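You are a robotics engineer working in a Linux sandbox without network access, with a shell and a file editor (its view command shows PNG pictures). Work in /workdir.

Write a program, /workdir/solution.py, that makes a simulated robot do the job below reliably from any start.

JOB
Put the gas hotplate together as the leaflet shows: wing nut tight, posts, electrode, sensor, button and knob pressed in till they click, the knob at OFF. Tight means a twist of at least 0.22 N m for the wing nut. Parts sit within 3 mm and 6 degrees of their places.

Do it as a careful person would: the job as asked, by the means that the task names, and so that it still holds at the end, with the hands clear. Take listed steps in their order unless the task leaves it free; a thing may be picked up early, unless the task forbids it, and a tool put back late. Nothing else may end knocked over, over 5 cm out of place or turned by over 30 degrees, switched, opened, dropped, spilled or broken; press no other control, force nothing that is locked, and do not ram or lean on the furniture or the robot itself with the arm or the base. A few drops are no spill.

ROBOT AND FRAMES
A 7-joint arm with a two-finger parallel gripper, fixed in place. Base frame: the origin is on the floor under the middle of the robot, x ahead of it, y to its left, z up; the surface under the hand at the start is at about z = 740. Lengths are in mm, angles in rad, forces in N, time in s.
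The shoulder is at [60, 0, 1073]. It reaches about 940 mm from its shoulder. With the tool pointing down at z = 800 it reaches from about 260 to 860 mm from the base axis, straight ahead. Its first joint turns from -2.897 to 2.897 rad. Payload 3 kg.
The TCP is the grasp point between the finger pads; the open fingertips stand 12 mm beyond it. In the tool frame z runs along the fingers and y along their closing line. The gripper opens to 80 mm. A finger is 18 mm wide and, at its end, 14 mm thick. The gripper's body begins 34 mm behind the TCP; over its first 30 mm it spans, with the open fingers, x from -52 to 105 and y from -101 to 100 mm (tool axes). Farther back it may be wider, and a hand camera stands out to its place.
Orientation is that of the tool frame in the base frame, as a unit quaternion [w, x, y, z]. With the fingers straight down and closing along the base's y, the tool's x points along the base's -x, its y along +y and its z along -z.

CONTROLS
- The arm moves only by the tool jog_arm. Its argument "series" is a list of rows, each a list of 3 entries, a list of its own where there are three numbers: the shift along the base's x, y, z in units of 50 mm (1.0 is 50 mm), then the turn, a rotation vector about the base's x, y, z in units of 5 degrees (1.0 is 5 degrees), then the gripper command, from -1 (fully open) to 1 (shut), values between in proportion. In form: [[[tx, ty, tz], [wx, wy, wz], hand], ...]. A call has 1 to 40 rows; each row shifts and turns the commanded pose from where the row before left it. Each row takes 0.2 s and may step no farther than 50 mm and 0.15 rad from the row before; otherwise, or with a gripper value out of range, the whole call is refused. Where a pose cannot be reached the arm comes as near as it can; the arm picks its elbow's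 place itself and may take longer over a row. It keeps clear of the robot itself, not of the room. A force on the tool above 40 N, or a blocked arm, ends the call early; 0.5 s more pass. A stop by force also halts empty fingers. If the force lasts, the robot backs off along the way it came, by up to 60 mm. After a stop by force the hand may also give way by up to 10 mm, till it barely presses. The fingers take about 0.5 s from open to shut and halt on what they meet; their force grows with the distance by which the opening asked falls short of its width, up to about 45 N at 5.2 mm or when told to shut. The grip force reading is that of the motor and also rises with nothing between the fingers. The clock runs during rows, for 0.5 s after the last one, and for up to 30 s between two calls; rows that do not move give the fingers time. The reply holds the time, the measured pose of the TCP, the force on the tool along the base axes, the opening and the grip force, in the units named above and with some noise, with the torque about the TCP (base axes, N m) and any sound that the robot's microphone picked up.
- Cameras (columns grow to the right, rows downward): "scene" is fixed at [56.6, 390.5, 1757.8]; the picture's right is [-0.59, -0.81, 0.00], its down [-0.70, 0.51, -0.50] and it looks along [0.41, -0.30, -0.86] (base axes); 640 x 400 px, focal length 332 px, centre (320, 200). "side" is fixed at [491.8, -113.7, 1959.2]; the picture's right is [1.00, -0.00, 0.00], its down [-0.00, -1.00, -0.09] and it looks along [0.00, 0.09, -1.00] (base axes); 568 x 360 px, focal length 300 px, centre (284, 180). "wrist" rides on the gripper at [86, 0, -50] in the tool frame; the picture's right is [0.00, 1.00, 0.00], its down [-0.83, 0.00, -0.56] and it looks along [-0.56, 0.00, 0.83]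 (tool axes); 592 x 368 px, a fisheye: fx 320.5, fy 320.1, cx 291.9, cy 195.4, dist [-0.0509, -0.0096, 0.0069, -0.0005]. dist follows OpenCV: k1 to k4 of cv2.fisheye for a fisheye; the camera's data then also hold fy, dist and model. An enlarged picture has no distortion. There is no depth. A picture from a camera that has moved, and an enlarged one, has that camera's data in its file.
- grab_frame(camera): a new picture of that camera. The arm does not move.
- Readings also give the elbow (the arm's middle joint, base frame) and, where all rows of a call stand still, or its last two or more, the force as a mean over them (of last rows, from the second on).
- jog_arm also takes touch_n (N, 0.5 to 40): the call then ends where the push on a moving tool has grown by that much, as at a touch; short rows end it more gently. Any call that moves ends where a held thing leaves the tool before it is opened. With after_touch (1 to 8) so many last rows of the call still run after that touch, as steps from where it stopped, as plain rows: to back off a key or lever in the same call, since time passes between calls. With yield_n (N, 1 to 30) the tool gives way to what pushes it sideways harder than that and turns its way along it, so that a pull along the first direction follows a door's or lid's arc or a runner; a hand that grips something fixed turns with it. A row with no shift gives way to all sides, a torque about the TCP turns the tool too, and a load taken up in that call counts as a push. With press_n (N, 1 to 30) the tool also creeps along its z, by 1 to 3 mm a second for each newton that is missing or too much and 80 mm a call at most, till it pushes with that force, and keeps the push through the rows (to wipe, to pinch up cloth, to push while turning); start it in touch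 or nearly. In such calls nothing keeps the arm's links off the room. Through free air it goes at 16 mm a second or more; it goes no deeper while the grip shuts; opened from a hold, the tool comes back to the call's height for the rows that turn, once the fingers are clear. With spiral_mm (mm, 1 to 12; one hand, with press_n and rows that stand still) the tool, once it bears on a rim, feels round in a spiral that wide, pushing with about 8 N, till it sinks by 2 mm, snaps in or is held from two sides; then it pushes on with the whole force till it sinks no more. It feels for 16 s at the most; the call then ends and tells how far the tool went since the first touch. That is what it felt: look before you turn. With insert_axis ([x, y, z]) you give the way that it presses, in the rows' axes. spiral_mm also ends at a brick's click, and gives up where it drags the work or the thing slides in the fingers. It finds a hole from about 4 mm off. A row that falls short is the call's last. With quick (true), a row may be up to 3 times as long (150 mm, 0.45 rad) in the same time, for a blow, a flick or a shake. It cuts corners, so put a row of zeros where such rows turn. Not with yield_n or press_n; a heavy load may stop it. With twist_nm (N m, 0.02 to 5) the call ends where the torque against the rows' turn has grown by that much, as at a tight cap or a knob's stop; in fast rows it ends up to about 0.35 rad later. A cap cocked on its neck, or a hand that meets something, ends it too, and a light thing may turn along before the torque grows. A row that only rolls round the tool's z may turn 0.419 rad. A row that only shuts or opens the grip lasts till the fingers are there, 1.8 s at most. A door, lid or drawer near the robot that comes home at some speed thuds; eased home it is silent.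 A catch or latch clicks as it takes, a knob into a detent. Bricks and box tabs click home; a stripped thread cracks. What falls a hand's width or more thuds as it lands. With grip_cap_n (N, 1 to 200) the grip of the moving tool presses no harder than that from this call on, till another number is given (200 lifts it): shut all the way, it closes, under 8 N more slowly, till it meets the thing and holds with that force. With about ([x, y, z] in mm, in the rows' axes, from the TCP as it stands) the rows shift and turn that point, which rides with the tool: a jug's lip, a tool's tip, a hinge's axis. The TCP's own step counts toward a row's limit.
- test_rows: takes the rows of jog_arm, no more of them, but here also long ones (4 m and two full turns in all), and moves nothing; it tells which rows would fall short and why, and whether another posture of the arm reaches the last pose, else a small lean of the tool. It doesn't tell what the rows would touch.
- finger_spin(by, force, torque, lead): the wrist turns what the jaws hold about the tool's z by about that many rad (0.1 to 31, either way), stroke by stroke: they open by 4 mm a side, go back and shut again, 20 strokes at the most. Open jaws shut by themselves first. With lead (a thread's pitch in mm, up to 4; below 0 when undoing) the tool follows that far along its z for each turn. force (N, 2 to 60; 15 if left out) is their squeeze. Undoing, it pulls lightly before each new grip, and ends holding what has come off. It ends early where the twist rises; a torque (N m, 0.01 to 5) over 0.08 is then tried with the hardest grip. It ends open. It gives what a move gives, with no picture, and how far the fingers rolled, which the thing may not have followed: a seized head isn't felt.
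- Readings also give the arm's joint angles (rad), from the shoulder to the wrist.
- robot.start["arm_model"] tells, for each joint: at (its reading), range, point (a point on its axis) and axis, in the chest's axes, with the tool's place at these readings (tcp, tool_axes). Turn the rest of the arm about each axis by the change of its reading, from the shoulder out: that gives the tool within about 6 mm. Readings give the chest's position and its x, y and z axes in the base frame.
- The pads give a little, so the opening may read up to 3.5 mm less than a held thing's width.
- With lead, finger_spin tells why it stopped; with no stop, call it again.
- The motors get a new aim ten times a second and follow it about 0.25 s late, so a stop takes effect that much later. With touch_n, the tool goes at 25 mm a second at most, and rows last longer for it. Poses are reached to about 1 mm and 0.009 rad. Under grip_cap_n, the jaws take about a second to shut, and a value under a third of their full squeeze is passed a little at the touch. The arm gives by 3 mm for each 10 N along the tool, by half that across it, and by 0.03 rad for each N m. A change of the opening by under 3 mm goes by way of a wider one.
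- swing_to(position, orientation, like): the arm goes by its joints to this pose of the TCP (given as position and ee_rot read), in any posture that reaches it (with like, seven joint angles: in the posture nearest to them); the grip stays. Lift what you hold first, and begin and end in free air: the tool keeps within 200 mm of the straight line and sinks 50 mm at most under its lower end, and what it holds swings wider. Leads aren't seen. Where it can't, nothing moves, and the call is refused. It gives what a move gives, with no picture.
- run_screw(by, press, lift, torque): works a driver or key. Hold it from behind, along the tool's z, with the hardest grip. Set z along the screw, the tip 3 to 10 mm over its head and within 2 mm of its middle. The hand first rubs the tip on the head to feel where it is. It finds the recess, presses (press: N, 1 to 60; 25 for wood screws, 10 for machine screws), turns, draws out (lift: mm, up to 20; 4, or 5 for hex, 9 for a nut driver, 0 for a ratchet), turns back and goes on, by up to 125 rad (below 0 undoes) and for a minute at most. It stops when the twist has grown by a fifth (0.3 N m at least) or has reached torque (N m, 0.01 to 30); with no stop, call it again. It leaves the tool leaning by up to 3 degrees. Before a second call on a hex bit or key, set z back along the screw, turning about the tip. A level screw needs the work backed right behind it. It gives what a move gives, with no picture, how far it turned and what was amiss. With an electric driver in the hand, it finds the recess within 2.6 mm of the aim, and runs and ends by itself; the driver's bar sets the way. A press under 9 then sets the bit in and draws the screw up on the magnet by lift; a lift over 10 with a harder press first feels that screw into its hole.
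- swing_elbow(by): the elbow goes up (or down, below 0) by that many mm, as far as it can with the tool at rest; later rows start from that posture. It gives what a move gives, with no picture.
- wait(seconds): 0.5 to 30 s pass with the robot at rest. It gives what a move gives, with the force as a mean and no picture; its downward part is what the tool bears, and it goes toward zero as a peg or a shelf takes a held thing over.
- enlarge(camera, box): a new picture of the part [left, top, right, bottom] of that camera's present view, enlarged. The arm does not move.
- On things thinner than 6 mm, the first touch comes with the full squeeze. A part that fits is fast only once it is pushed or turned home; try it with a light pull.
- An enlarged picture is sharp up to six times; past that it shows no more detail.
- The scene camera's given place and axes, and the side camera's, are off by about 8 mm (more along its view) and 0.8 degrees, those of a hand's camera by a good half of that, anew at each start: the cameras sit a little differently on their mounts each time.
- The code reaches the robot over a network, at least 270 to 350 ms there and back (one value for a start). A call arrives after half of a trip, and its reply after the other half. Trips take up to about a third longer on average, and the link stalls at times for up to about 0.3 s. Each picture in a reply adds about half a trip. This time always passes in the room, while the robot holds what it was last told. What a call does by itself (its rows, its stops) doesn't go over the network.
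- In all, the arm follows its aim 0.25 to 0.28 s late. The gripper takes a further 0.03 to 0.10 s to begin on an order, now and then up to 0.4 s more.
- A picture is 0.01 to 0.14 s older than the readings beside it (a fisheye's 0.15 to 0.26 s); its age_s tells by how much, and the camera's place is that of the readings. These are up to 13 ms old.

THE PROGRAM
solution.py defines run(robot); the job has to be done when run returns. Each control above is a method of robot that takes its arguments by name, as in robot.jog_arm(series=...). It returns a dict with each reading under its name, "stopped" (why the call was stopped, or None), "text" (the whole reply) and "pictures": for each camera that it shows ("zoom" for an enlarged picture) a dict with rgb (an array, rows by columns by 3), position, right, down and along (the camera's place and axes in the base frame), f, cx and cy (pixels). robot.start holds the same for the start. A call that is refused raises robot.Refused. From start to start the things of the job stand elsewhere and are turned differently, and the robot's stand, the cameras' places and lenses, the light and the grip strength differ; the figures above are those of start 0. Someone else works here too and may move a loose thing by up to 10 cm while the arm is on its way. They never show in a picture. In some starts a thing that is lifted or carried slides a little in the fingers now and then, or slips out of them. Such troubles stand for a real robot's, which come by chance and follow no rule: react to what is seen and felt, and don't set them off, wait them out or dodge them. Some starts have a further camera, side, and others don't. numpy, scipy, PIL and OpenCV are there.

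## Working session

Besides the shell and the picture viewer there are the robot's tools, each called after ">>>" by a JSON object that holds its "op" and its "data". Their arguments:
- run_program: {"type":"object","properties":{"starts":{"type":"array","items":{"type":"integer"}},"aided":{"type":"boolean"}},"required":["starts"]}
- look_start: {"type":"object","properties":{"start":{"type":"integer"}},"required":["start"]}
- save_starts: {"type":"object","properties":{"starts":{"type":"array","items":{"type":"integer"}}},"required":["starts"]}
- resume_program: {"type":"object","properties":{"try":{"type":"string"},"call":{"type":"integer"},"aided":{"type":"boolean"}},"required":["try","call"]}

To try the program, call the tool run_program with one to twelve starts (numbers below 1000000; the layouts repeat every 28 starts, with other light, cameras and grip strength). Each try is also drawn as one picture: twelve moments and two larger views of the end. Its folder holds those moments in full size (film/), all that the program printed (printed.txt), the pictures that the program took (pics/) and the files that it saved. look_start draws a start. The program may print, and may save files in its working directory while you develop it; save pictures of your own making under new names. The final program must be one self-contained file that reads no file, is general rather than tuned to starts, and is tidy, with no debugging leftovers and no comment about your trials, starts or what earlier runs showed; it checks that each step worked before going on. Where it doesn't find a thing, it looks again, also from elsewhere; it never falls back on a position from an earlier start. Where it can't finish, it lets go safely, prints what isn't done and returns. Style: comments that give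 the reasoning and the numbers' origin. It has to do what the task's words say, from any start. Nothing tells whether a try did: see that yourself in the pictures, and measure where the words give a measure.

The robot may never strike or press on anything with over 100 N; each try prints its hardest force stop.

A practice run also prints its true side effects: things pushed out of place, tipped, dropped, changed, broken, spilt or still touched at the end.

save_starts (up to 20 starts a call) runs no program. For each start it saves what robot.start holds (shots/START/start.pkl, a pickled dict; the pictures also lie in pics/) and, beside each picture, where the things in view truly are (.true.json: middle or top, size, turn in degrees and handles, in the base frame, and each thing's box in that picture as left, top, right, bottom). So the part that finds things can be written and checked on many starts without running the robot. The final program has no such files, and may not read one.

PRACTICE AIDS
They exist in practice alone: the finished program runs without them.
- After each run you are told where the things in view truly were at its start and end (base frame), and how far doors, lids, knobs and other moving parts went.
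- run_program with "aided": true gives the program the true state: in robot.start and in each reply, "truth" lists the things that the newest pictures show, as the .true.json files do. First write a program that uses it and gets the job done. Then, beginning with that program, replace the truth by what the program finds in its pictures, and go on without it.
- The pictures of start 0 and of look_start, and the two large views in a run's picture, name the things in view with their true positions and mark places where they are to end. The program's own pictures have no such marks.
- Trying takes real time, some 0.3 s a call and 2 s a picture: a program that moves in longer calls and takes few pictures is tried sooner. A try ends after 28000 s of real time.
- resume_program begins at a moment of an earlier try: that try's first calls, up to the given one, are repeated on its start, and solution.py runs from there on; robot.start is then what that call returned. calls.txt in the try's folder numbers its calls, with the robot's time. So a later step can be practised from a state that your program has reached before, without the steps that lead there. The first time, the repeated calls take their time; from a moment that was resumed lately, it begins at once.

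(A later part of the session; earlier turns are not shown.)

```bash
cd /workdir; cat dev/src/40_vision.py dev/src/50_drum.py
```

```text
# ---------------------------------------------------------------- pictures and outline fitting

class View:
    """One wrist picture, with the camera's pose corrected for how it sits on its mount."""

    def __init__(self, picture, mount, hand):
        # Beyond about twice the camera's own scale, an enlargement only makes edges softer.
        scale = min(1, np.ceil(640 / picture["f"] * 16) / 16)
        self.lens = {key: value * scale if key in ("f", "cx", "cy") else value for key, value in picture.items()}
        self.rgb = cv2.resize(np.asarray(picture["rgb"]), None, fx=scale, fy=scale, interpolation=cv2.INTER_AREA)
        # The square root evens out contrast between dark and bright parts.
        self.tone = cv2.GaussianBlur(16 * np.sqrt(self.rgb.astype(np.float32) + 8), (0, 0), 0.7)
        logs = np.log(cv2.GaussianBlur(self.rgb.astype(np.float32), (0, 0), 0.9) + 4)
        # Coolness, brightness and redness; ratios of colours are the same in light and in shadow.
        self.hues = logs @ np.float32([[-1, 0, 1], [0, 1, 0], [1, -1, 0]]).T
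        u, _, vt = np.linalg.svd(np.array([picture["right"], picture["down"], picture["along"]]).T)
        self.nominal = move(*picture["position"])
        self.nominal[:3, :3] = u @ vt
        self.pose = self.nominal @ mount
        self.tool = hand.pose
        self.open = np.zeros(self.rgb.shape[:2], np.uint8)
        self.open[3:-3, 3:-3] = 1
        for finger in np.split(finger_points(hand.width - 2) * [1.15, 1.03, 1], 2):
            self.hide(carry(hand.pose, finger))

    def hide(self, points):
        """Marks what these points enclose in the picture as not to be trusted."""
        hull = cv2.convexHull(np.rint(np.clip(self.project(points), -3000, 3000)).astype(np.int32))
        cv2.fillConvexPoly(self.open, hull, 0)

    def project(self, points):
        x, y, z = np.moveaxis((points - self.pose[:3, 3]) @ self.pose[:3, :3], -1, 0)
        lens = self.lens
        if "dist" in lens:
            radius = np.hypot(x, y) + 1e-9
            angle = np.minimum(np.arctan2(radius, z), 1.5)
            scale = angle * np.polyval([*lens["dist"][::-1], 1], angle ** 2) / radius
        else:
            scale = 1 / np.maximum(z, 1e-3)
        return np.stack([lens["cx"] - 0.5 + lens["f"] * scale * x,
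                         lens["cy"] - 0.5 + lens.get("fy", lens["f"]) * scale * y], -1)

    def sample(self, image, pixels):
        flat = np.clip(pixels, -9, 2000).astype(np.float32).reshape(-1, pixels.shape[-2], 2)
        found = cv2.remap(image, flat, None, cv2.INTER_LINEAR, borderMode=cv2.BORDER_REPLICATE)
        return found.reshape(pixels.shape[:-1] + image.shape[2:])

    def colours(self, points):
        """Coolness, brightness and redness at these points, and which of them are in view."""
        pixels = self.project(points)
        return self.sample(self.hues, pixels), self.sample(self.open, pixels) > 0

    def edges(self, points, tangents, reach, tint):
        """Edges across an outline: its pixels and normals, and each edge's offset and weight.

        With a tint (weights for the hues), only edges with more of that on their left count.
        """
        pixels = self.project(points)
        along = unit(self.project(points + 0.3 * tangents) - pixels)
        normals = along[:, ::-1] * [-1, 1]
        steps = np.arange(-reach - 1, reach + 1.01, 0.5)
        across = pixels[:, None] + steps[:, None] * normals[:, None]
        image = self.tone if tint is None else self.hues
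        profile = sum(self.sample(image, across + k * along[:, None]) for k in (-1.2, 0, 1.2)) / 3
        fall = profile[:, :-2] - profile[:, 2:]
        slope = length(fall) if tint is None else np.maximum(300 * fall @ tint, 0)
        before, here, after = slope[:, :-2], slope[:, 1:-1], slope[:, 2:]
        peak = (here > before) & (here >= after)
        offsets = steps[2:-2] + peak * 0.25 * (before - after) / np.minimum(before - 2 * here + after, -1e-6)
        # Slopes under 12 levels a pixel are mostly grain of the wood or of the picture.
        weights = peak * here ** 2 / (here ** 2 + 12 ** 2) * np.sqrt(here / 30)
        seen = self.sample(self.open, pixels) > 0
        return pixels[seen], normals[seen], offsets[seen], weights[seen], seen


# Tints: what sets a thing off from the wooden table.
STEEL, DARK, GREY, WARM, BRASS, RED, BRIGHT = np.float32(
    [(1, 0.3, 0), (1, -0.3, 0), (1, 0, 0), (-1, 0, 0), (-0.7, 0.1, -0.6), (0, 0, 0.7), (0, 0.7, 0)])


def circle(x, y, z, radius, count=24, first=0.0, last=360.0):
    """An outline: rows of a point and its tangent."""
    angles = np.radians(first + (np.arange(count) + 0.5) / count * (last - first))
    cos, sin, zero = np.cos(angles), np.sin(angles), 0 * angles
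    return np.stack([x + radius * cos, y + radius * sin, z + zero, -sin, cos, zero], 1)


def segment(start, end, count=8):
    start, end = np.asarray(start, float), np.asarray(end, float)
    share = (np.arange(count)[:, None] + 0.5) / count
    return np.hstack([start + share * (end - start), np.tile(unit(end - start), (count, 1))])


def polygon(corners, count=8):
    return np.vstack([segment(a, b, count) for a, b in zip(corners, np.roll(corners, -1, 0))])


def rectangle(x0, x1, y0, y1, z, count=8):
    return polygon([(x0, y0, z), (x1, y0, z), (x1, y1, z), (x0, y1, z)], count)


def silhouette(eye, radius, low, high, foot=True):
    """An upright cylinder as seen from the eye, anticlockwise: its two flanks and its ends."""
    bearing, distance = np.degrees(np.arctan2(eye[1], eye[0])), np.hypot(eye[0], eye[1])
    half = np.degrees(np.arccos(min(radius / distance, 1)))
    near, far = (bearing - half, bearing + half), (bearing + half, bearing + 360 - half)
    parts = [circle(0, 0, high, radius, 12, *(far if eye[2] > high else near[::-1]))]
    if distance > 1.5 * radius and distance > 0.1 * eye[2]:
        left, right = (polar(radius, side) for side in near)
        parts += [segment((*right, low), (*right, high)), segment((*left, high), (*left, low))]
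        if foot:
            parts.append(circle(0, 0, low, radius, 8, *(near if eye[2] > low else far[::-1])))
    return np.vstack(parts)


def placed(pose, outline):
    return np.hstack([carry(pose, outline[:, :3]), outline[:, 3:] @ pose[:3, :3].T])


def reverse(outline):
    return outline * [1, 1, 1, -1, -1, -1]


def box_edges(eye, low, high, rounding, creases=False, spacing=6.0):
    """The silhouette of a box with rounded edges; with creases, also the edges between lit faces."""
    centre, core = np.add(low, high) / 2, np.subtract(high, low) / 2 - rounding
    axes, lines = np.eye(3), []
    for k in range(3):
        i, j = (k + 1) % 3, (k + 2) % 3
        for a, b in ((1, 1), (1, -1), (-1, 1), (-1, -1)):
            first, second = a * axes[i], b * axes[j]
            middle = centre + first * core[i] + second * core[j]
            u, v = (eye - middle) @ first, (eye - middle) @ second
            if u * v < 0 or (creases and u > 0):
                middle = middle + rounding * unit(abs(v) * first + abs(u) * second if u * v < 0 else first + second)
                count = int(np.clip(2 * core[k] / spacing, 4, 30))
                lines.append(segment(middle - core[k] * axes[k], middle + core[k] * axes[k], count))
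    return np.vstack(lines)


def behind_box(eye, points, low, high):
    """Which points does a box hide from the eye?"""
    with np.errstate(divide="ignore", invalid="ignore"):
        hits = (np.array([low, high])[:, None] - points) / (eye - points)
    return np.maximum(hits.min(0).max(1), 0) < np.minimum(hits.max(0).min(1), 1)


FLAT = (30, 30, 0.01, 0.01, 0.01, 20)  # how far a thing lying on a known level may differ from the guess
FINE = (6, 4, 2.5, 1.5, 1, 0.7)


def fit(views, outline, pose, slack=FLAT, sigmas=FINE, tint=None, mount=None):
    """Moves a pose until its outline lies on edges in all views.

    outline(eye) gives the edges that can be seen from there, in the thing's own frame.
    Each point is drawn to the edges within about sigma pixels, with sigma shrinking.
    Returns the pose and the share of the outline that found an edge; with a mount
    given, that is adjusted as well and returned third.
    """
    spread = np.r_[slack, (8, 8, 8, 1, 1, 1)][:6 if mount is None else 12]
    total, support = np.zeros(len(spread)), 0.0
    for sigma in sigmas:
        rows = []
        for view in views:
            points, tangents = np.hsplit(placed(pose, outline(carry(inverse(pose), view.pose[:3, 3]))), 2)
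            pixels, normals, offsets, weights, seen = view.edges(points, tangents, np.ceil(2.5 * sigma + 1), tint)
            points = points[seen]
            pull = np.stack([((view.project(points + 0.1 * axis) - pixels) * normals).sum(1) * 10
                             for axis in (X, Y, Z)], 1)
            frames = [(pose, 1)] + ([] if mount is None else [(view.pose, -1)])
            jac = [sign * part @ frame[:3, :3] for frame, sign in frames
                   for part in (pull, np.radians(np.cross(points - frame[:3, 3], pull)))]
            rows.append((np.hstack(jac), offsets, weights))
        jac, offsets, weights = (np.concatenate(part) for part in zip(*rows))
        if len(jac) < 8:
            support = 0.0
            break
        change = np.zeros(len(spread))
        for _ in range(6):
            near = weights * np.exp(-0.5 * ((offsets - (jac @ change)[:, None]) / sigma) ** 2)
            mass = near.sum(1)
            target, trust = (near * offsets).sum(1) / (mass + 1e-9), mass / (mass + 0.15)
            normal = (jac.T * trust) @ jac / sigma ** 2 + np.diag(spread ** -2.0)
            change = np.linalg.solve(normal, (jac.T * trust) @ target / sigma ** 2 - total / spread ** 2)
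        total, support, pose = total + change, trust.mean(), pose @ twist(change)
        if mount is not None:
            mount = mount @ twist(change[6:])
            for view in views:
                view.pose = view.nominal @ mount
    return (pose, support) if mount is None else (pose, support, mount)


def spot(view, shape, tint, yaws, centre, reach, cell=2.0, least=0.33):
    """Poses near centre where a level outline lies on edges of its tint, the best first.

    The picture is redrawn as if seen from straight above, at the outline's height, and the
    outline is laid on it everywhere, at each of the yaws.
    """
    steps = np.arange(-reach, reach + cell, cell)
    x, y = np.meshgrid(centre[0] + steps, centre[1] + steps)
    hues, seen = view.colours(np.stack([x, y, np.full(x.shape, TABLE + shape[0, 2])], -1))
    shade = cv2.GaussianBlur(hues @ tint, (0, 0), 0.9)
    slopes = np.array([cv2.Sobel(shade, -1, 1, 0), cv2.Sobel(shade, -1, 0, 1)]) / 8
    slopes *= ndimage.binary_erosion(seen, iterations=2) / np.hypot(np.hypot(*slopes), 0.03)
    scores = []
    for yaw in yaws:
        rows = placed(turn(Z, yaw), shape)
        index = np.rint(rows[:, :2] / cell).astype(int)
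        half = np.abs(index).max(0)
        score = 0
        for slope, inward in zip(slopes, (-rows[:, 4], rows[:, 3])):
            kernel = np.zeros(2 * half[::-1] + 1, np.float32)
            np.add.at(kernel, tuple((index + half).T[::-1]), inward / len(rows))
            score = score + cv2.filter2D(slope, -1, kernel, borderType=cv2.BORDER_CONSTANT)
        scores.append(score)
    best, which = np.max(scores, 0), np.argmax(scores, 0)
    peaks = np.nonzero((best >= ndimage.maximum_filter(best, int(24 / cell))) & (best > least))
    found = [(best[k], upright(x[k], y[k], TABLE, yaws[which[k]])) for k in zip(*peaks)]
    return sorted(found, key=lambda f: -f[0])


# The wrist camera in the tool frame, from the task's figures.
CAMERA = move(86, 0, -50) @ turn(Y, -34.15) @ turn(Z, 90)


class Eye:
    """Takes wrist pictures from chosen sides."""

    def __init__(self, hand):
        self.hand = hand
        self.mount = np.eye(4)

    def picture(self, target=None, radius=None):
        """The whole picture, or an enlarged one that holds a ball of that radius round the target."""
        robot = self.hand.robot
        if target is None:
            return View(robot.grab_frame(camera="wrist")["pictures"]["wrist"], self.mount, self.hand)
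        lens = robot.start["pictures"]["wrist"]
        x, y, z = carry(inverse(self.hand.pose @ CAMERA @ self.mount), target)
        scale = lens["f"] * np.arctan2(np.hypot(x, y), z) / (np.hypot(x, y) + 1e-9)
        height, width = lens["rgb"].shape[:2]
        half = int(np.clip(lens["f"] * np.arctan2(radius, length(np.array([x, y, z]))), 50, height // 2 - 1))
        u = int(np.clip(lens["cx"] + scale * x, half, width - half))
        v = int(np.clip(lens["cy"] + scale * y, half, height - half))
        reply = robot.enlarge(camera="wrist", box=[u - half, v - half, u + half, v + half])
        return View(reply["pictures"]["zoom"], self.mount, self.hand)

    def aim(self, world, target, distance, sides, yaws=range(0, 360, 20), blind=False):
        """Points the camera at the target from the first of these sides that is easy and has a free view.

        A side is a bearing and a tilt off the vertical. Returns the one taken.
        """
        best = None
        for rank, (bearing, tilt) in enumerate(sides):
            frame = move(*target) @ turn((*polar(1, bearing + 90), 0), tilt)
            if not (blind or world.clears(carry(frame, np.outer(np.arange(30, distance, 4), Z)), 4, 0)):
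                continue
            back = move(*(-CAMERA[:3, 3] - distance * CAMERA[:3, 2]))
            poses = np.array([frame @ pointing_down(yaw, 34.15) @ back for yaw in yaws])
            q, cost = self.hand.kin.postures(poses)
            cost += 0.5 * length(q - self.hand.q) + rank
            for k in np.argsort(cost):
                if cost[k] < (best[0] if best else np.inf) and self.hand.path_is_free(world, q[k], q[k]):
                    best = cost[k], poses[k], q[k], (bearing, tilt)
            if best and best[0] < rank + 2.5:
                break
        if not best:
            raise Trouble("the camera cannot be brought there")
        self.hand.travel(world, best[1], best[2])
        return best[3]


# ---------------------------------------------------------------- the drum
# Sizes of all parts were measured in close-ups. The drum's frame stands on the table under
# its stud, with x pointing away from the control box; heights count from the table.

WHITE_SOCKET, COPPER_SOCKET = polar(72, 180), polar(72, -60)
POST_SOCKETS = [polar(118, bearing) for bearing in (0, -120, 120)]
ARM_BEARINGS = (30, -30, 90, -90, 150, -150)
SPARK_STEM, VALVE_SHAFT = (-172.5, -34.0), (-172.5, 25.0)
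RIM = circle(0, 0, 77, 133.5, 72)
PANEL = rectangle(-211.5, -142.2, -61.5, 61.5, 59.2, 12)


def drum_outline(eye):
    """Rim, control panel and the mouths of those sockets that the wall does not hide."""
    parts = [circle(*WHITE_SOCKET, 40.4, 9, 16), circle(*WHITE_SOCKET, 39.9, 3.5, 10),
             circle(*COPPER_SOCKET, 40.4, 9, 16), circle(*COPPER_SOCKET, 39.9, 2.5, 10)]
    for socket in POST_SOCKETS:
        parts += [circle(*socket, 34, 11, 16), circle(*socket, 33.5, 4.1, 10)]
    inside = np.vstack(parts + [PANEL])
    at_rim = inside[:, :3] + (eye - inside[:, :3]) * (77 - inside[:, 2:3]) / (eye[2] - inside[:, 2:3])
    visible = (length(at_rim[:, :2]) < 133) == (length(inside[:, :2]) < 133)
    return np.vstack([inside[visible], RIM[::2]])


def spot_drum(view):
    """The drum in a wide picture: a rim-sized ring with a white panel beside it; or None."""
    panel = shell((-203, -53, 59), (-150, 53, 59), 12)
    found = []
    for _, guess in spot(view, circle(0, 0, 77, 133.5, 200), GREY, [0], (600, 0), 800, 2.5, 0.15)[:6]:
        poses = np.array([guess @ turn(Z, yaw) for yaw in range(0, 360, 2)])
        hues, seen = view.colours(carry(poses, panel))
        whiteness = ndimage.gaussian_filter1d((hues @ [1, 1, 0] * seen).mean(1), 1.5, mode="wrap")
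        found.append(fit([view], drum_outline, poses[whiteness.argmax()], sigmas=(3, 2, 1.5, 1, 0.7)))
    pose, support = max(found, key=lambda f: f[1], default=(None, 0))
    return pose if support > 0.4 else None


def column(radius, low, high, inner=0.0):
    """Points on an upright cylinder, or on a tube."""
    points = shell((-radius, -radius, low), (radius, radius, high), 1.4)
    points[:, :2] *= np.minimum(1, radius / (length(points[:, :2]) + 1e-9))[:, None]
    return points[length(points[:, :2]) >= inner]


# Wall, floor, stud, control box, gas nipple, saddles, sockets and stems.
DRUM_SOLID = np.vstack(
    [column(136, 78, 78, 132), column(133, 23, 23), column(5, 88, 88),
     shell((-212, -62, 60), (-130, 62, 60), 1.4), shell((-172, -86, 45), (-158, -60, 45), 1.4)]
    + [carry(turn(Z, bearing), shell((94, -13, 66), (108, 13, 66), 1.4)) for bearing in ARM_BEARINGS]
    + [column(10, 42, 42) + (*socket, 0) for socket in (WHITE_SOCKET, COPPER_SOCKET)]
    + [column(11, 36, 36) + (*socket, 0) for socket in POST_SOCKETS]
    + [column(5, 73, 73) + (*stem, 0) for stem in (SPARK_STEM, VALVE_SHAFT)])
DRUM_HULLS = (np.vstack([circle(0, 0, z, 137, 40)[:, :3] for z in (10, 79)]),
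              shell((-214, -64, 15), (-130, 64, 61), 200), shell((-174, -90, 28), (-156, -60, 47), 200))
```

```bash
cd /workdir; cat dev/src/60_parts.py dev/src/70_scene.py
```

```text
# ---------------------------------------------------------------- the parts
# A part's frame lies on the table under its middle, as the part stands at the start.

class Kind:
    """What a part that stands upright looks like, and the room that it takes."""

    def __init__(self, name, solid, shape, tint, marks, outline=None, details=None, guess_turns=(0,)):
        self.name = name
        self.solid = solid  # points on its surface
        self.shape = shape  # a level outline to search for
        self.tint = tint
        self.marks = marks  # tint, points with more of it, points with less, least contrast, turns to try
        self.outline = outline or (lambda eye: shape)
        self.details = details  # an outline and its tint, which fix the turn exactly
        self.guess_turns = guess_turns
        self.radius = length(solid[:, :2]).max()
        self.middle = np.array([0, 0, shape[0, 2]])

    def guesses(self, view, centre, reach, heading):
        cell = 2.0 if self.radius < 60 else 4.0
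        return spot(view, self.shape, self.tint, heading + np.array(self.guess_turns), centre, reach, cell)

    def refine(self, views, guess):
        """The pose near a guess, and a score that is over 0.3 or so if this part is there."""
        pose, support = fit(views, self.outline, guess, tint=self.tint)
        tint, more, less, least, turns = self.marks
        poses = np.array([pose @ turn(Z, yaw) for yaw in turns])
        contrasts = mean_shade(views, carry(poses, more), tint) - mean_shade(views, carry(poses, less), tint)
        contrasts = np.nan_to_num(contrasts)
        pose = poses[contrasts.argmax()]
        if self.details:
            pose, _ = fit(views, lambda eye: self.details[0], pose, (0.3, 0.3, 0.01, 0.01, 0.01, 5),
                          (1.5, 1, 0.7), self.details[1])
        return pose, support * np.clip(contrasts.max() / least, 0, 1) ** 2


def mean_shade(views, points, tint):
    """The mean tint of each set of points over all views that show them (nan: none does)."""
    shown = [view.colours(points) for view in views]
    count = sum(seen.sum(-1) for _, seen in shown)
    return sum((hues @ tint * seen).sum(-1) for hues, seen in shown) / np.where(count > 0, count, np.nan)


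def ring(radius, z, count=12):
    return circle(0, 0, z, radius, count)[:, :3]


def around(outline, count):
    return np.vstack([placed(turn(Z, 360 / count * k), outline) for k in range(count)])


def block_silhouette(half_length, half_width, height):
    """A block on the table: the foot of each side that faces the eye, the top of the others."""
    def outline(eye):
        top, foot = (rectangle(-half_length, half_length, -half_width, half_width, z, 14) for z in (height, 0))
        facing = np.cross(top[:, 3:], eye - top[:, :3])[:, 2] < 0
        return np.where(facing[:, None], foot, top)
    return outline


HUB_HOLES = around(circle(21, 0, 27.5, 5, 8), 6)
HUB = Kind("hub", column(29.5, 0, 28), circle(0, 0, 27.5, 29, 40), GREY,
           (-BRIGHT, around(circle(21, 0, 27.5, 2, 4), 6)[:, :3], ring(21, 27.5, 6), 0.25, range(0, 60, 3)),
           details=(np.vstack([HUB_HOLES, polygon([(*polar(11.5, 30 + 60 * k), 27.5) for k in range(6)], 4)]), None))
COVER = Kind("cover", column(29, 0, 11), circle(0, 0, 10.3, 28.6, 40), GREY,
             (DARK, ring(18, 11), ring(42, 0), 0.25, [0]), details=(circle(0, 0, 10.6, 5.3, 12), None))
NUT_OUTLINE = around(np.vstack([circle(0, 0, 8, 9, 8, 30, 150), segment((11, -2, 15), (18, -2, 15), 4),
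                                segment((18, 2, 15), (11, 2, 15), 4)]), 2)
NUT = Kind("wing nut", np.vstack([column(9, 0, 10), shell((-20, -2, 5), (20, 2, 19), 1.4)]),
           circle(0, 0, 8, 9.5, 24), BRASS,
           (BRASS, around(segment((12, 0, 15), (18, 0, 15), 4), 2)[:, :3], ring(17, 5), 0.2, range(0, 180, 3)),
           details=(np.vstack([NUT_OUTLINE, circle(0, 0, 10, 4.2, 12)]), None))
BUTTON = Kind("button", column(9, 0, 16), circle(0, 0, 10, 10, 24), RED,
              (RED, ring(4, 16), ring(22, 0), 0.35, [0]), lambda eye: silhouette(eye, 9, 0, 15.5))
KNOB = Kind("knob", np.vstack([column(17.5, 0, 5), column(15, 0, 22)]), circle(0, 0, 18, 16, 30), DARK,
            (BRIGHT, segment((4, 0, 22), (12, 0, 22), 5)[:, :3], ring(8, 22), 0.4, range(0, 360, 2)),
            lambda eye: np.vstack([silhouette(eye, 15.3, 6, 21, False), silhouette(eye, 17.4, 0.5, 4)[-8:]]),
            (rectangle(1.5, 13.5, -1.2, 1.2, 22.2, 6), BRIGHT))
# Pegs stand 12 or 14 mm deep in their rack, whose top is 22 mm above the table.
POST = Kind("post", column(8, 10, 86), circle(0, 0, 85, 6, 20), GREY,
            (GREY, ring(2.5, 86, 6), ring(20, 22), 0.2, [0]), lambda eye: silhouette(eye, 7.6, 60, 83, False),
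            (circle(0, 0, 86, 5, 16), None))
ELECTRODE = Kind("electrode", np.vstack([column(6.3, 8, 54), column(1.5, 54, 63)]),
                 circle(0, 0, 45, 6.5, 20), STEEL, (STEEL, ring(3.5, 48, 6), ring(20, 22), 0.4, [0]),
                 lambda eye: silhouette(eye, 6.3, 22, 51))
SENSOR = Kind("sensor", np.vstack([column(5.7, 8, 50), column(2, 50, 64)]),
              circle(0, 0, 40, 6, 20), RED, (RED, ring(4, 40, 6), ring(20, 22), 0.15, [0]),
              lambda eye: silhouette(eye, 5.7, 22, 45))
PEGS = (POST, ELECTRODE, SENSOR)
RACK_PLACES = ((SENSOR, -90), (ELECTRODE, -45), (POST, 0), (POST, 45), (POST, 90))
RACK = Kind("rack", shell((-116, -25, 21), (116, 25, 22), 1.4), rectangle(-116, 116, -26, 26, 17, 30), WARM,
            (GREY, np.array([(-45, 0, 45), (0, 0, 85), (45, 0, 85), (90, 0, 85)]),
             np.array([(-90, 0, 38), (-110, 0, 22), (-70, 0, 22)]), 0.35, (0, 180)),
            block_silhouette(115, 25, 22), guess_turns=range(0, 180, 4))
RAILS = [((-133, y - 5, 21), (133, y + 5, 22)) for y in (-40.4, 18)]
TRAY = Kind("tray", np.vstack([shell(*box, 1.4) for box in RAILS + [((-137, -60, 7), (137, 60, 8))]]),
            rectangle(-137, 137, -60, 60, 7, 30), WARM,
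            (BRIGHT, np.vstack([shell((-120, y, 22), (120, y, 22), 10) for y in (-40.4, 18)]),
             np.vstack([shell((-120, y, 8), (120, y, 8), 10) for y in (-50, -30, 8, 28)]), 0.08, (0, 180)),
            block_silhouette(136.5, 59.5, 8), guess_turns=range(0, 180, 4))
PLATE_TOP = 14.0
HANDLES = around(rectangle(151.5, 207.5, -12.4, 12.4, 20, 6), 2)
PLATE = Kind("plate", np.vstack([column(140.5, 13, PLATE_TOP)] + [
                 shell((x - 34, -12, 23), (x + 34, 12, 24), 1.4) for x in (-174, 174)]),
             circle(0, 0, 10, 140.2, 120), DARK,
             (WARM, around(segment((160, 0, 24), (200, 0, 24)), 2)[:, :3], ring(180, 0, 24), 0.15, range(180)),
             details=(HANDLES, WARM))
# The leaflet leans back from its foot: an A3 sheet, 0.56 mm back for each mm up.
SHEET = np.array([(0, 214, 0), (0, -214, 0), (146, -214, 260), (146, 214, 260)], float)
LEAFLET = Kind("leaflet", shell((0, -216, 0), (298, 216, 0), 1.4) @ [[0.49, 0, 0.87], [0, 1, 0], [0, 0, 1]],
               np.vstack([segment((30, 214, 2), (0, 214, 2), 20), segment((0, 214, 2), (0, -214, 2), 80),
                          segment((0, -214, 2), (30, -214, 2), 20)]), GREY,
               (BRIGHT, shell((5, -200, 9), (5, 200, 9), 20), shell((-20, -200, 0), (-20, 200, 0), 20), 0.3, [0]),
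               lambda eye: polygon(SHEET * [0.6, 1, 0.6], 24)[np.r_[:48, 72:96]], guess_turns=range(-40, 41, 2))


class Arm:
    """A burner arm. Its frame is at the bar's middle: x runs away from the spigot, z to the ports."""
    name = "burner arm"
    HALF = np.array([49.0, 7.0, 6.0])
    SPIGOT = move(-42.5, 0, -6) @ turn(X, 180)
    spigot = carry(SPIGOT, column(4, 0, 11))
    solid = np.vstack([shell(-HALF, HALF, 1.4), spigot])
    radius, middle = 50.0, np.zeros(3)
    PORTS = np.vstack([circle(x, y, 5.7, 0.95, 4) for x in np.linspace(-26, 42, 12) for y in (-2.25, 2.25)])

    @staticmethod
    def uppermost(pose):
        """The roll about x (0, 90, 180 or 270) that takes z to the face that looks up."""
        return round(np.degrees(np.arctan2(-pose[2, 1], pose[2, 2])) / 90) % 4 * 90

    @staticmethod
    def half_height(roll):
        return 7.0 if roll % 180 else 6.0

    def levelled(self, pose):
        """The pose rolled till its uppermost face is level across, as level fingers will hold it."""
        top = pose @ turn(X, self.uppermost(pose))
        return pose @ turn(X, -np.degrees(np.arctan2(top[2, 1], top[2, 2])))

    def fit_face(self, views, pose, slack, sigmas=(8, 6, 4, 2.5, 1.5, 1, 0.7)):
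        """The sides mirror the table, so only the top stands out; its sheen ends 2.3 mm down the edges."""
        roll = self.uppermost(pose)
        high = self.half_height(roll)
        face = placed(turn(X, roll), rectangle(-48.5, 48.5, high - 12.9, 12.9 - high, high - 2.3, 12))
        return fit(views, lambda eye: face, pose, slack, sigmas, STEEL)

    def fit_ports(self, views, pose):
        return fit(views, lambda eye: self.PORTS, pose, (2, 2, 3, 5, 3, 2), (3, 2, 1.5, 1, 0.7, 0.7), -BRIGHT)

    def guesses(self, view, centre, reach, heading):
        """An arm's top may be 12 to 34 mm above the table: the guesses slide along the line of sight."""
        shape = rectangle(-48, 48, -6, 6, 18, 40)[np.r_[:40, 40:80:2, 80:120, 120:160:2]]
        found = []
        for score, pose in spot(view, shape, STEEL, heading + np.arange(0, 180, 5), centre, reach):
            top = carry(pose, (0, 0, 18))
            sight = (view.pose[:3, 3] - top) / (view.pose[2, 3] - top[2])
            found += [(score, upright(*(top + sight * (z - 18) - 4 * Z), yaw_of(pose))) for z in (12, 29)]
        return found

    def refine(self, views, guess):
        """Fits the top face, then tells by the ports or the spigot which way round the arm lies."""
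        pose, support = self.fit_face(views, guess, (9, 9, 9, 0.01, 12, 12))
        roll = self.uppermost(pose)
        top = self.levelled(pose) @ turn(X, roll) @ move(z=self.half_height(roll))
        inside, outside = (carry(top, [(x, side * y, -2) for x in range(-40, 41, 10) for side in (-1, 1)])
                           for y in (3, 14))
        contrast = mean_shade(views, inside, STEEL) - mean_shade(views, outside, STEEL)
        support *= np.clip(np.nan_to_num(contrast) / 0.07, 0, 1) * max(view.colours(inside)[1].mean() for view in views)
        ends = [top, top @ turn(Z, 180)]
        pose, ports = max((self.fit_ports(views, end @ move(z=-6)) for end in ends), key=lambda f: f[1])
        if ports > 0.45:
            return self.levelled(pose), support
        ways = [end @ move(z=-self.half_height(roll)) @ turn(X, -roll) for end in ends for roll in (90, 180, 270)]
        ways += [way @ move(-9) for way in ways[1::3]]  # a spigot on top may have passed for the bar's end
        pose = max(ways, key=lambda way: self.brass(views, way))
        pose = self.fit_face(views, pose, (3, 1, 1, 0.01, 1, 1), (3, 2, 1, 0.7))[0]
        # A rail of the tray has much the same outline, but neither ports nor brass.
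        return pose, support * np.clip(0.4 + self.brass(views, pose) / 0.15, 0.4, 1)

    def brass(self, views, pose):
        """How clearly brass shows where the spigot should."""
        spots = carry(self.SPIGOT, np.vstack([ring(1.5, z, 3) for z in (3, 6, 9)]))
        signs = []
        for view in views:
            shown = spots[~behind_box(carry(inverse(pose), view.pose[:3, 3]), spots, -self.HALF, self.HALF)]
            if len(shown):
                here, beside = (mean_shade([view], carry(pose, shown + shift), BRASS) for shift in (0, 14 * X))
                signs.append(np.nan_to_num(here - beside))
        return np.mean(signs or [0])


ARM = Arm()


# ---------------------------------------------------------------- where everything is

class Part:
    def __init__(self, kind, pose):
        self.kind, self.pose = kind, pose
        self.fitted = False  # it is in its place on the hotplate
        self.flat = False  # an arm that is known to lie level
        self.doubted = False

    @property
    def centre(self):
        return carry(self.pose, self.kind.middle)


LOOSE = ((LEAFLET, 1), (PLATE, 1), (RACK, 1), (TRAY, 1), (HUB, 1), (COVER, 1), (KNOB, 1), (BUTTON, 1), (NUT, 1),
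         (ARM, 6))
FOUND = 0.3  # parts score 0.4 to 0.9 where they are, other things less than 0.2


class Scene:
    """Finds the things on the table and keeps track of them."""

    def __init__(self, hand, eye):
        self.hand, self.eye = hand, eye
        self.drum = self.table = self.table_half = None
        self.parts = []
        self.room = HeightMap()

    def all(self, kind):
        return [part for part in self.parts if part.kind is kind]

    def one(self, kind):
        """The next loose part of a kind; the table is searched again if none is known."""
        for _ in range(3):
            loose = [part for part in self.all(kind) if not part.fitted]
            if loose:
                return loose[0]
            self.survey()
        raise Trouble(f"no {kind.name} is to be seen")

    def map(self, but=None, floor=TABLE):
        world = HeightMap()
        np.maximum(self.room.heights, floor, out=world.heights)
        world.add(carry(self.drum, DRUM_SOLID))
        for part in self.parts:
            if part is not but:
                world.add(carry(part.pose, part.kind.solid))
        return world

    def from_above(self, target):
        """Sides to look from: straight above, else ever more from the robot's side."""
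        home = np.degrees(np.arctan2(-target[1], -target[0]))
        return [(home, 0), (home, 12), (home + 60, 20), (home - 60, 20), (home, 25), (home + 180, 15), (home, 40)]

    def wide_view(self, world, x, y, height):
        target = carry(self.drum, (x, y, 0))
        self.eye.aim(world, target + 100 * Z, height - 100, self.from_above(target),
                     yaw_of(self.drum) + np.array([0, -20, 20, -45, 45]))
        return self.eye.picture()

    def find_drum(self):
        """Finds the drum from high up, then the table's edges and the leaflet, the only tall thing."""
        unknown = HeightMap()
        unknown.heights[:] = TABLE + 260
        for x, y in ((560, 0), (480, -350), (480, 350), (650, 0)):
            self.eye.aim(unknown, (x, y, TABLE + 300), 340, [(180, 0), (180, 15)], [0])
            self.drum = spot_drum(self.eye.picture())
            if self.drum is not None:
                break
        else:
            raise Trouble("the drum is not to be seen")
        views = []
        for y in (350, -150):
            target = carry(self.drum, (70, y, 330))
            self.eye.aim(unknown, target, 300, self.from_above(target), [yaw_of(self.drum)])
            views.append(self.eye.picture())
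        self.find_table(views)
        self.parts += self.search(LEAFLET, views, 1, reach=500)

    def find_table(self, views):
        """The wood round the drum. Past its far and left edges are walls, past the right one a bench."""
        x, y = np.meshgrid(np.arange(-600, 700, 6.0), np.arange(-900, 1100, 6.0))
        shown = [view.colours(carry(self.drum, np.stack([x, y, 0 * x], -1))) for view in views]
        coolness = np.min([np.where(seen, hues @ GREY, 9) for hues, seen in shown], 0)
        near = (np.hypot(x, y) > 180) & (np.hypot(x, y) < 280)
        wood = ndimage.binary_opening(coolness < np.median(coolness[near]) + 0.11, iterations=3)
        labels = ndimage.label(wood)[0]
        wood = np.isin(labels, labels[near & wood])
        centre, size, yaw = cv2.minAreaRect(np.float32(np.stack([x[wood], y[wood]], 1)))
        self.table = self.drum @ upright(*centre, 0, wrapped(yaw, 90))
        self.table_half = np.array(size if abs(wrapped(yaw, 180)) < 45 else size[::-1]) / 2
        x, y, _ = np.moveaxis(carry(inverse(self.table), self.room.places()), -1, 0)
        self.room.heights[y < -self.table_half[1] - 170] = TABLE + 150
        self.room.heights[(x > self.table_half[0] + 10) | (y > self.table_half[1] + 10)] = TABLE + 2000

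    def calibrate(self):
        """Five views of the drum from all round tell both its place and how the camera sits."""
        world, centre, views = self.map(floor=TABLE + 90), carry(self.drum, (-35, 0, 45)), []
        for yaw, tilt, distance in ((-90, 25, 260), (0, 0, 330), (0, 35, 250), (90, 25, 260), (160, 0, 250)):
            yaw += yaw_of(self.drum)
            self.eye.aim(world, centre + 50 * Z * (tilt == 0), distance - 50 * (tilt == 0), [(yaw + 180, tilt)],
                         yaw + np.array([0, -25, 25]), blind=True)
            views.append(self.eye.picture(centre, 190))
        self.drum, support, self.eye.mount = fit(views, drum_outline, self.drum, (20, 20, 0.3, 0.01, 0.01, 5),
                                                 (12, 9, 6, 4, 2.5, 1.5, 1, 1, 0.7), mount=self.eye.mount)
        if support < 0.5:
            raise Trouble("the drum could not be measured")

    def screen(self, view, kind):
        """Blanks the tall things, which hide parts and have patterns that could pass for them."""
        for solid in DRUM_HULLS:
            view.hide(carry(self.drum, solid))
        for part in self.parts:
            if (part.kind is LEAFLET and kind is not LEAFLET) or (part.kind in PEGS and kind is ARM):
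                view.hide(carry(part.pose, part.kind.solid[::37]))

    def clashes(self, part, others):
        """Is it off the table, or just another thing seen once more?"""
        if (np.abs(carry(inverse(self.table), part.centre)[:2]) > self.table_half - 8).any():
            return True
        for other in others:
            x, y, _ = carry(inverse(other.pose), part.centre)
            if other.kind is TRAY and part.kind is ARM and abs(x) < 110 and abs(y) < 55:
                top = carry(inverse(other.pose) @ part.pose, np.outer(np.linspace(-45, 45, 10), X)) + 7 * Z
                rails = np.min([np.abs(top[:, 1] - low[1] - 5) for low, _ in RAILS], 0) < 7
                if np.mean(top[:, 2] < np.where(rails, 26, 14)) > 0.3:  # it would lie in the wood
                    return True
            elif other.kind is ARM and part.kind is ARM:
                offset = carry(turn(Z, -yaw_of(other.pose)), part.centre - other.centre)
                if abs(offset[0]) < 60 and abs(offset[1]) < 9 and abs(other.pose[:3, 0] @ part.pose[:3, 0]) > 0.9:
                    return True
            elif other.kind is not ARM and other.kind.radius < 40 and np.hypot(x, y) < other.kind.radius + 4:
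                return True
        return False

    def search(self, kind, views, wanted, centre=None, reach=270, but=None):
        """The parts of a kind that show best in these views, leaving out those already known."""
        known, found, guesses = [part for part in self.parts if part is not but], [], []
        for view in views:
            self.screen(view, kind)
            middle, window = (view.pose[:3, 3], reach) if centre is None else (centre, reach + kind.radius + 10)
            guesses += kind.guesses(view, middle, window, yaw_of(self.drum))
        guesses = [Part(kind, guess) for _, guess in sorted(guesses, key=lambda g: -g[0])
                   if centre is None or length(guess[:2, 3] - centre[:2]) < reach]
        for part in [guess for guess in guesses if not self.clashes(guess, known)][:14 * wanted]:
            if any(score > 0.45 and length(part.centre - other.centre) < 20 for score, other in found):
                continue
            seeing = [view for view in views if view.colours(part.centre[None])[1][0]]
            seeing.sort(key=lambda view: length(view.pose[:2, 3] - part.centre[:2]))
            if seeing:
                part.pose, score = kind.refine(seeing[:3], part.pose)
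                found.append((score, part))
        kept = []
        for score, part in sorted(found, key=lambda f: -f[0]):
            if score > FOUND and len(kept) < wanted and not self.clashes(part, known + kept):
                kept.append(part)
        return kept

    def survey(self):
        """Looks over the whole table, in two rows of five views, for all that is still loose."""
        world, views = self.map(floor=TABLE + 90), []
        rows = np.linspace(110 - self.table_half[1], self.table_half[1] - 240, 5)
        jitter = np.random.uniform(-25, 25, 2) * (len(self.parts) > 1)  # a second survey sees it from elsewhere
        for x, y in [(-230, y) for y in rows] + [(70, y) for y in rows[::-1]]:
            try:
                place = carry(inverse(self.drum) @ self.table, (x + jitter[0], y + jitter[1], 0))
                views.append(self.wide_view(world, *place[:2], 360))
            except Trouble:
                continue
        self.take_stock(views)

    def take_stock(self, views):
        self.parts = [part for part in self.parts if part.fitted or part.kind is LEAFLET]
        for kind, count in LOOSE:
            if len(self.all(kind)) < count:
                self.parts += self.search(kind, views, count - len(self.all(kind)))
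            for rack in self.all(RACK) if kind is RACK else []:
                for peg, x in RACK_PLACES:
                    guess = rack.pose @ move(x)
                    views.sort(key=lambda view: length(view.pose[:2, 3] - guess[:2, 3]))
                    if peg.refine(views[:2], guess)[1] > 0.1:
                        self.parts.append(Part(peg, guess))

    def close_views(self, part):
        """A view from above; for an arm, whose height is not known, one from each side."""
        world, centre, kind = self.map(but=part), part.centre, part.kind
        if kind is not ARM:
            self.eye.aim(world, centre, 170 + 1.1 * kind.radius, self.from_above(centre))
            return [self.eye.picture(centre, kind.radius + 35)]
        views, yaw = [], yaw_of(part.pose)
        sides = [[(yaw + side + off, tilt) for off, tilt in ((0, 20), (45, 25), (-45, 25), (0, 6))]
                 + self.from_above(centre)[::-1] for side in (90, -90)]
        for choices in sides:
            taken = self.eye.aim(world, centre, 210, choices)
            sides[1][:] = [side for side in sides[1] if length(np.subtract(polar(side[1], side[0]),
                                                                           polar(taken[1], taken[0]))) > 18]
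            views.append(self.eye.picture(centre, 80))
        return views

    def locate(self, kind, choose=None):
        """Measures a loose part from close by. If it has been moved, looks round it, then everywhere."""
        for attempt in range(5):
            part = self.one(kind) if choose is None else choose()
            views = self.close_views(part)
            found = self.search(kind, views, 1, part.centre, 20, but=part)
            if found:
                part.pose = found[0].pose
                if kind is ARM:
                    self.lay_flat(part, views)
                return part
            if attempt % 2 == 0:
                x, y, _ = carry(inverse(self.drum), part.centre)
                found = self.search(kind, [self.wide_view(self.map(), x, y, 330)], 1, part.centre, 130, but=part)
            if found:
                part.pose = found[0].pose
            else:
                self.survey()
        raise Trouble(f"the {kind.name} cannot be made out")

    def still_there(self, part):
        """A last look from just above the grip, since someone may have moved the part meanwhile."""
        if part.doubted:  # it was measured again after such a look, and had not moved
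            part.doubted = False
            return True
        view = self.eye.picture(part.centre, part.kind.radius + 25)
        if part.kind is not ARM:
            pose, support = fit([view], part.kind.outline, part.pose, tint=part.kind.tint)
        elif abs(part.pose[2, 0]) < 0.9:
            pose, support = ARM.fit_face([view], part.pose, (3, 1, 1, 0.01, 1, 1))
        else:
            return True
        part.doubted = support < 0.2 or length(carry(pose, part.kind.middle) - part.centre) > 3
        return not part.doubted

    def check_drum(self):
        """Looks down into the drum, follows it if it has shifted, and returns that view."""
        centre = carry(self.drum, (-25, 0, 60))
        self.eye.aim(self.map(), centre + 40 * Z, 250, self.from_above(centre))
        view = self.eye.picture(centre, 175)
        drum, support = fit([view], drum_outline, self.drum, sigmas=(9, *FINE))
        shift, spin = difference(drum, self.drum)
        if support > 0.4 and (length(shift) > 1.2 or length(spin) > 0.6):
            for part in self.parts:
                if part.fitted:
                    part.pose = drum @ inverse(self.drum) @ part.pose
            self.drum = drum
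        return view

    def lay_flat(self, part, views):
        """An arm on its side or back, with only level ground under it, lies flat on that."""
        roll, world = ARM.uppermost(part.pose), self.map(but=part)
        ground = world.under(carry(part.pose, ARM.solid[::7]))
        level = np.median(ground) + ARM.half_height(roll)
        part.flat = roll != 0 and np.ptp(ground) < 2 and abs(part.pose[2, 3] - level) < 5 and abs(part.pose[2, 0]) < 0.1
        if part.flat:
            guess = upright(*part.pose[:2, 3], level, yaw_of(part.pose)) @ turn(X, -roll)
            slack = (3, 3, 0.01, 0.01, 0.01, 3) if roll == 180 else (3, 0.01, 3, 0.01, 3, 0.01)
            part.pose = ARM.fit_face(views, guess, slack)[0]
```

```bash
cd /workdir; cat dev/src/80_moves.py
```

```text
# ---------------------------------------------------------------- picking up and putting down

# A grip is the tool's pose on the part. It is taken at pose, in the posture start, and brings the part to
# target, in the posture end.
Transfer = namedtuple("Transfer", "cost grip pose start target end opening askew", defaults=(80, False))


def tip_depth(lean):
    """How far the lowest corner of a leaning finger lies below the TCP."""
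    return 12 * np.cos(np.radians(lean)) + 9 * abs(np.sin(np.radians(lean)))


def grips_from_above(height, yaws=range(0, 360, 15), leans=(0,)):
    """Tool poses in a part's frame, each with a cost; a lean gains reach but is second best."""
    return [(move(z=height + tip_depth(lean) - 12) @ pointing_down(yaw, lean), abs(lean) / 6)
            for lean in leans for yaw in yaws]


def any_way_round(pose, step=15):
    return np.array([pose @ turn(Z, yaw) for yaw in range(0, 360, step)])


class Mover:
    """Carries parts from where they lie to where they are wanted."""

    def __init__(self, hand, eye, scene):
        self.hand, self.eye, self.scene = hand, eye, scene
        self.held = self.grip = self.origin = None

    def obstacles(self, part):
        """The map without the part itself; only an arm's spigot can be in the hand's way."""
        world = self.scene.map(but=part)
        if part.kind is ARM:
            world.add(carry(part.pose, ARM.spigot))
        return world

    def plan(self, part, grips, width, targets, surcharge=0.0):
        """The easiest pair of a grip and a target, or None if the hand has no room for any."""
        grips, costs = (np.array(column) for column in zip(*grips))
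        world, poses = self.obstacles(part), part.pose @ grips
        starts, effort = self.hand.rate(world, poses, width + 9)
        best = self.pair(part, grips, poses, starts, costs + effort, width, targets, surcharge)[0]
        return best and best._replace(opening=self.room_to_open(world, best.pose, width))

    def pair(self, part, grips, poses, starts, costs, width, targets, surcharge):
        """Adds to each grip's cost that of its easiest target; returns the best transfer and its grip's index."""
        world, best, index = self.scene.map(but=part), None, None
        costs = costs + 0.2 * length(starts - self.hand.q)
        for k in np.argsort(costs)[:60]:
            if not costs[k] + np.min(surcharge) + 0.7 < (best.cost if best else np.inf):
                break
            ends, total = self.hand.rate(world, targets @ grips[k], width + 9)
            total += costs[k] + surcharge + 0.15 * length(ends - starts[k])
            j = total.argmin()
            if total[j] < (best.cost if best else np.inf):
                best, index = Transfer(total[j], grips[k], poses[k], starts[k], targets[j], ends[j]), k
        return best, index

    def plan_askew(self, arm, width, targets, surcharge):
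        """For an arm that is hemmed in or far out: the fingers come down askew and off centre.

        Shutting then sweeps the bar to the middle and into line, from up to about 60 degrees off.
        Few such poses are free, so the best of many random ones are improved step by step.
        """
        roll, kin = ARM.uppermost(arm.pose), self.hand.kin
        bar, half = arm.pose @ turn(X, roll), ARM.half_height(roll)
        world, others = self.scene.map(), self.scene.map(but=arm)
        outline = carry(turn(X, -roll), ARM.solid[::40])

        def build(choices):
            place, skew, pitch, tip, offset, lift, opening, side = choices.T
            poses, grips = np.tile(np.eye(4), (2, len(choices), 1, 1))
            for stack, angles in ((poses, (skew + 180 * (side > 0), pitch, tip)),
                                  (grips, (180 * (side > 0), pitch, 0 * tip))):
                stack[:, :3, :3] = Rotation.from_euler("ZYX", np.stack(angles, 1), True).as_matrix() * [-1, 1, -1]
            slope = np.abs(poses[:, 2, 1])
            height = tip_depth(pitch) + slope * (opening / 2 + 14) + lift - half
            poses[:, :3, 3] = grips[:, :3, 3] = np.stack([place, 0 * place, height], 1)
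            poses[:, :2, 3] += (offset * (opening / 2 - 8))[:, None] * poses[:, :2, 1]
            bite = 2 * half - lift - slope * (opening / 2 + 20)  # how far the higher pad reaches down the bar
            touch = np.abs(place) + 9 / np.cos(np.radians(skew)) + 6 * np.abs(np.tan(np.radians(skew)))
            swept = carry(bar @ poses @ inverse(grips), outline + 3 * Z)
            cost = (np.abs(skew) / 25 + np.abs(offset) * opening / 30 + np.abs(tip) / 8 + np.abs(pitch) / 40
                    + np.maximum(8 - bite, 0) ** 2 / 4 + np.maximum(touch - 42, 0) ** 2 / 20
                    + 6 * (swept[..., 2] < others.under(swept)).mean(1))
            shutting = np.concatenate([finger_points(opening * share, TIP) for share in (0, 0.33, 0.66)], 1)
            cost += 20 * ~others.clears(carry(bar @ poses, shutting), 0, 0)
            return bar @ poses, turn(X, roll) @ grips, opening, cost

        def score(choices):
            poses, _, opening, cost = build(choices)
            fingers, palm = carry(poses, finger_points(opening)[:, ::2]), carry(poses, PALM[::2])
            for points, aside, above, toll in ((fingers, 2, 1, 10), (fingers, 4, 1, 2), (palm, 6, 3, 10), (palm, 10, 7, 3)):
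                lack = np.maximum(above - world.headroom(points, aside), 0)
                cost += toll * ((lack > 0) + lack / 50)
            spare = kin.spare_reach(poses)
            return cost + np.maximum(30 - spare, 0) ** 2 / 80 + 15 * (spare < 7)

        low, high = np.array([(-44, -66, -50, -10, -1, 1.5, 20, -1), (44, 66, 50, 10, 1, 7, 80, 1)])
        choices = np.random.uniform(low, high, (16, 1000, 8))
        choices = np.concatenate([batch[np.argsort(score(batch))[:8]] for batch in choices])
        for spread in np.geomspace(0.15, 0.02, 20):
            noise = np.random.normal(0, spread, (8, *choices.shape)) * (np.arange(8) > 0)[:, None, None]
            trials = np.clip(choices + noise * (high - low), low, high)
            scores = score(trials.reshape(-1, 8)).reshape(8, -1)
            choices = trials[scores.argmin(0), np.arange(len(choices))]
        poses, grips, openings, costs = build(choices)
        starts, effort = self.hand.rate(world, poses, openings)
        best, k = self.pair(arm, grips, poses, starts, np.where(costs < 20, costs + effort, np.inf),
                            width, targets, surcharge)
        self.debug = best and (choices[k], costs[k], effort[k], np.isfinite(effort).sum())
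        return best and best._replace(opening=openings[k], askew=True)

    @staticmethod
    def room_to_open(world, pose, width):
        """The widest of a few openings that crowds the fingers no more than the narrowest."""
        openings = np.minimum(width + np.array([26, 18, 13, 9]), 80)
        return openings[world.crowding(np.array([pose] * 4), openings).argmin()]

    def hover(self, world, pose, q, height):
        above = move(z=height) @ pose
        self.hand.travel(world, above, self.hand.kin.solve(above[None], q[None], 10, 0)[0][0])

    def grasp(self, part, transfer, width):
        """Comes down on a part and shuts; the width read shows whether it is between the pads."""
        hand, pose = self.hand, transfer.pose
        hand.set_opening(transfer.opening)
        self.hover(self.scene.map(), pose, transfer.start, 55)
        if not self.scene.still_there(part):
            raise Trouble(f"the {part.kind.name} has been moved")
        if not hand.go(pose, step=6, touch_n=5):
            raise Trouble(f"the fingers met something at the {part.kind.name}")
        # Shutting centres the part between the pads and squares it to them; the rest of the offset stays.
        shift, spin = difference(inverse(pose) @ hand.pose, np.eye(4))
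        self.grip = transfer.grip @ move(shift[0], 0, shift[2]) @ turn(Y, spin[1])
        if transfer.askew:  # a gentle pinch shoves nothing aside; the full squeeze comes above the drum's rim
            hand.set_opening(0, grip_cap_n=6)
            hand.rise(90 if hand.width > width - 2 else 0, step=6)
        hand.set_opening(0, grip_cap_n=200)
        if abs(hand.width - width) > 2:
            hand.go(pose, step=6, touch_n=3)
            hand.set_opening(transfer.opening)
            raise Trouble(f"the fingers missed the {part.kind.name}")
        self.held, self.origin = part, (pose, transfer.start)
        hand.load, hand.held_width = carry(inverse(self.grip), part.kind.solid[::23]), hand.width
        self.scene.parts.remove(part)

    def fetch(self, part, transfer, width, height):
        """Picks a part up and holds it this high over its target; returns the tool's pose at the target."""
        if transfer is None:
            raise Trouble(f"the hand has no room to take the {part.kind.name}")
        self.grasp(part, transfer, width)
        if not transfer.askew:
            self.hand.reach(move(z=25) @ self.hand.aim, step=5)
        goal = transfer.target @ self.grip
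        self.hover(self.scene.map(), goal, transfer.end, height)
        return goal

    def lower(self, goal, force, beyond=3, step=2):
        """Goes down till the force has grown by that much; returns how far above goal that was."""
        self.hand.go(move(z=-beyond) @ goal, step=step, touch_n=force)
        return self.hand.pose[2, 3] - goal[2, 3]

    def feel_for_hole(self, goal, force):
        """Lets the robot search in a spiral with what bears on a rim; returns the height left."""
        self.hand.go(self.hand.aim, settle=6, press_n=force, spiral_mm=5, insert_axis=[0, 0, -1])
        return self.hand.pose[2, 3] - goal[2, 3]

    def let_go(self, pose, width, fitted=False):
        """Opens, rises clear and notes that the part now lies at this pose."""
        part, hand = self.held, self.hand
        part.pose, part.fitted, self.held = pose, fitted, None
        hand.release(self.room_to_open(self.scene.map(), hand.pose, width))
        self.scene.parts.append(part)
        hand.rise(55, step=12)

    def recover(self):
        """After trouble: puts back what is held, and brings the hand clear."""
        hand = self.hand
        if self.held is not None and hand.load is not None:
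            pose, q = self.origin
            hand.rise(25, step=8)
            self.hover(self.scene.map(), pose, q, 25)
            self.lower(pose, 3, step=4)
            self.let_go(pose @ inverse(self.grip), hand.width)
        else:
            self.held = None
            hand.release(max(hand.opening, min(hand.width + 10, 80)))
            hand.rise(50, step=12)
```

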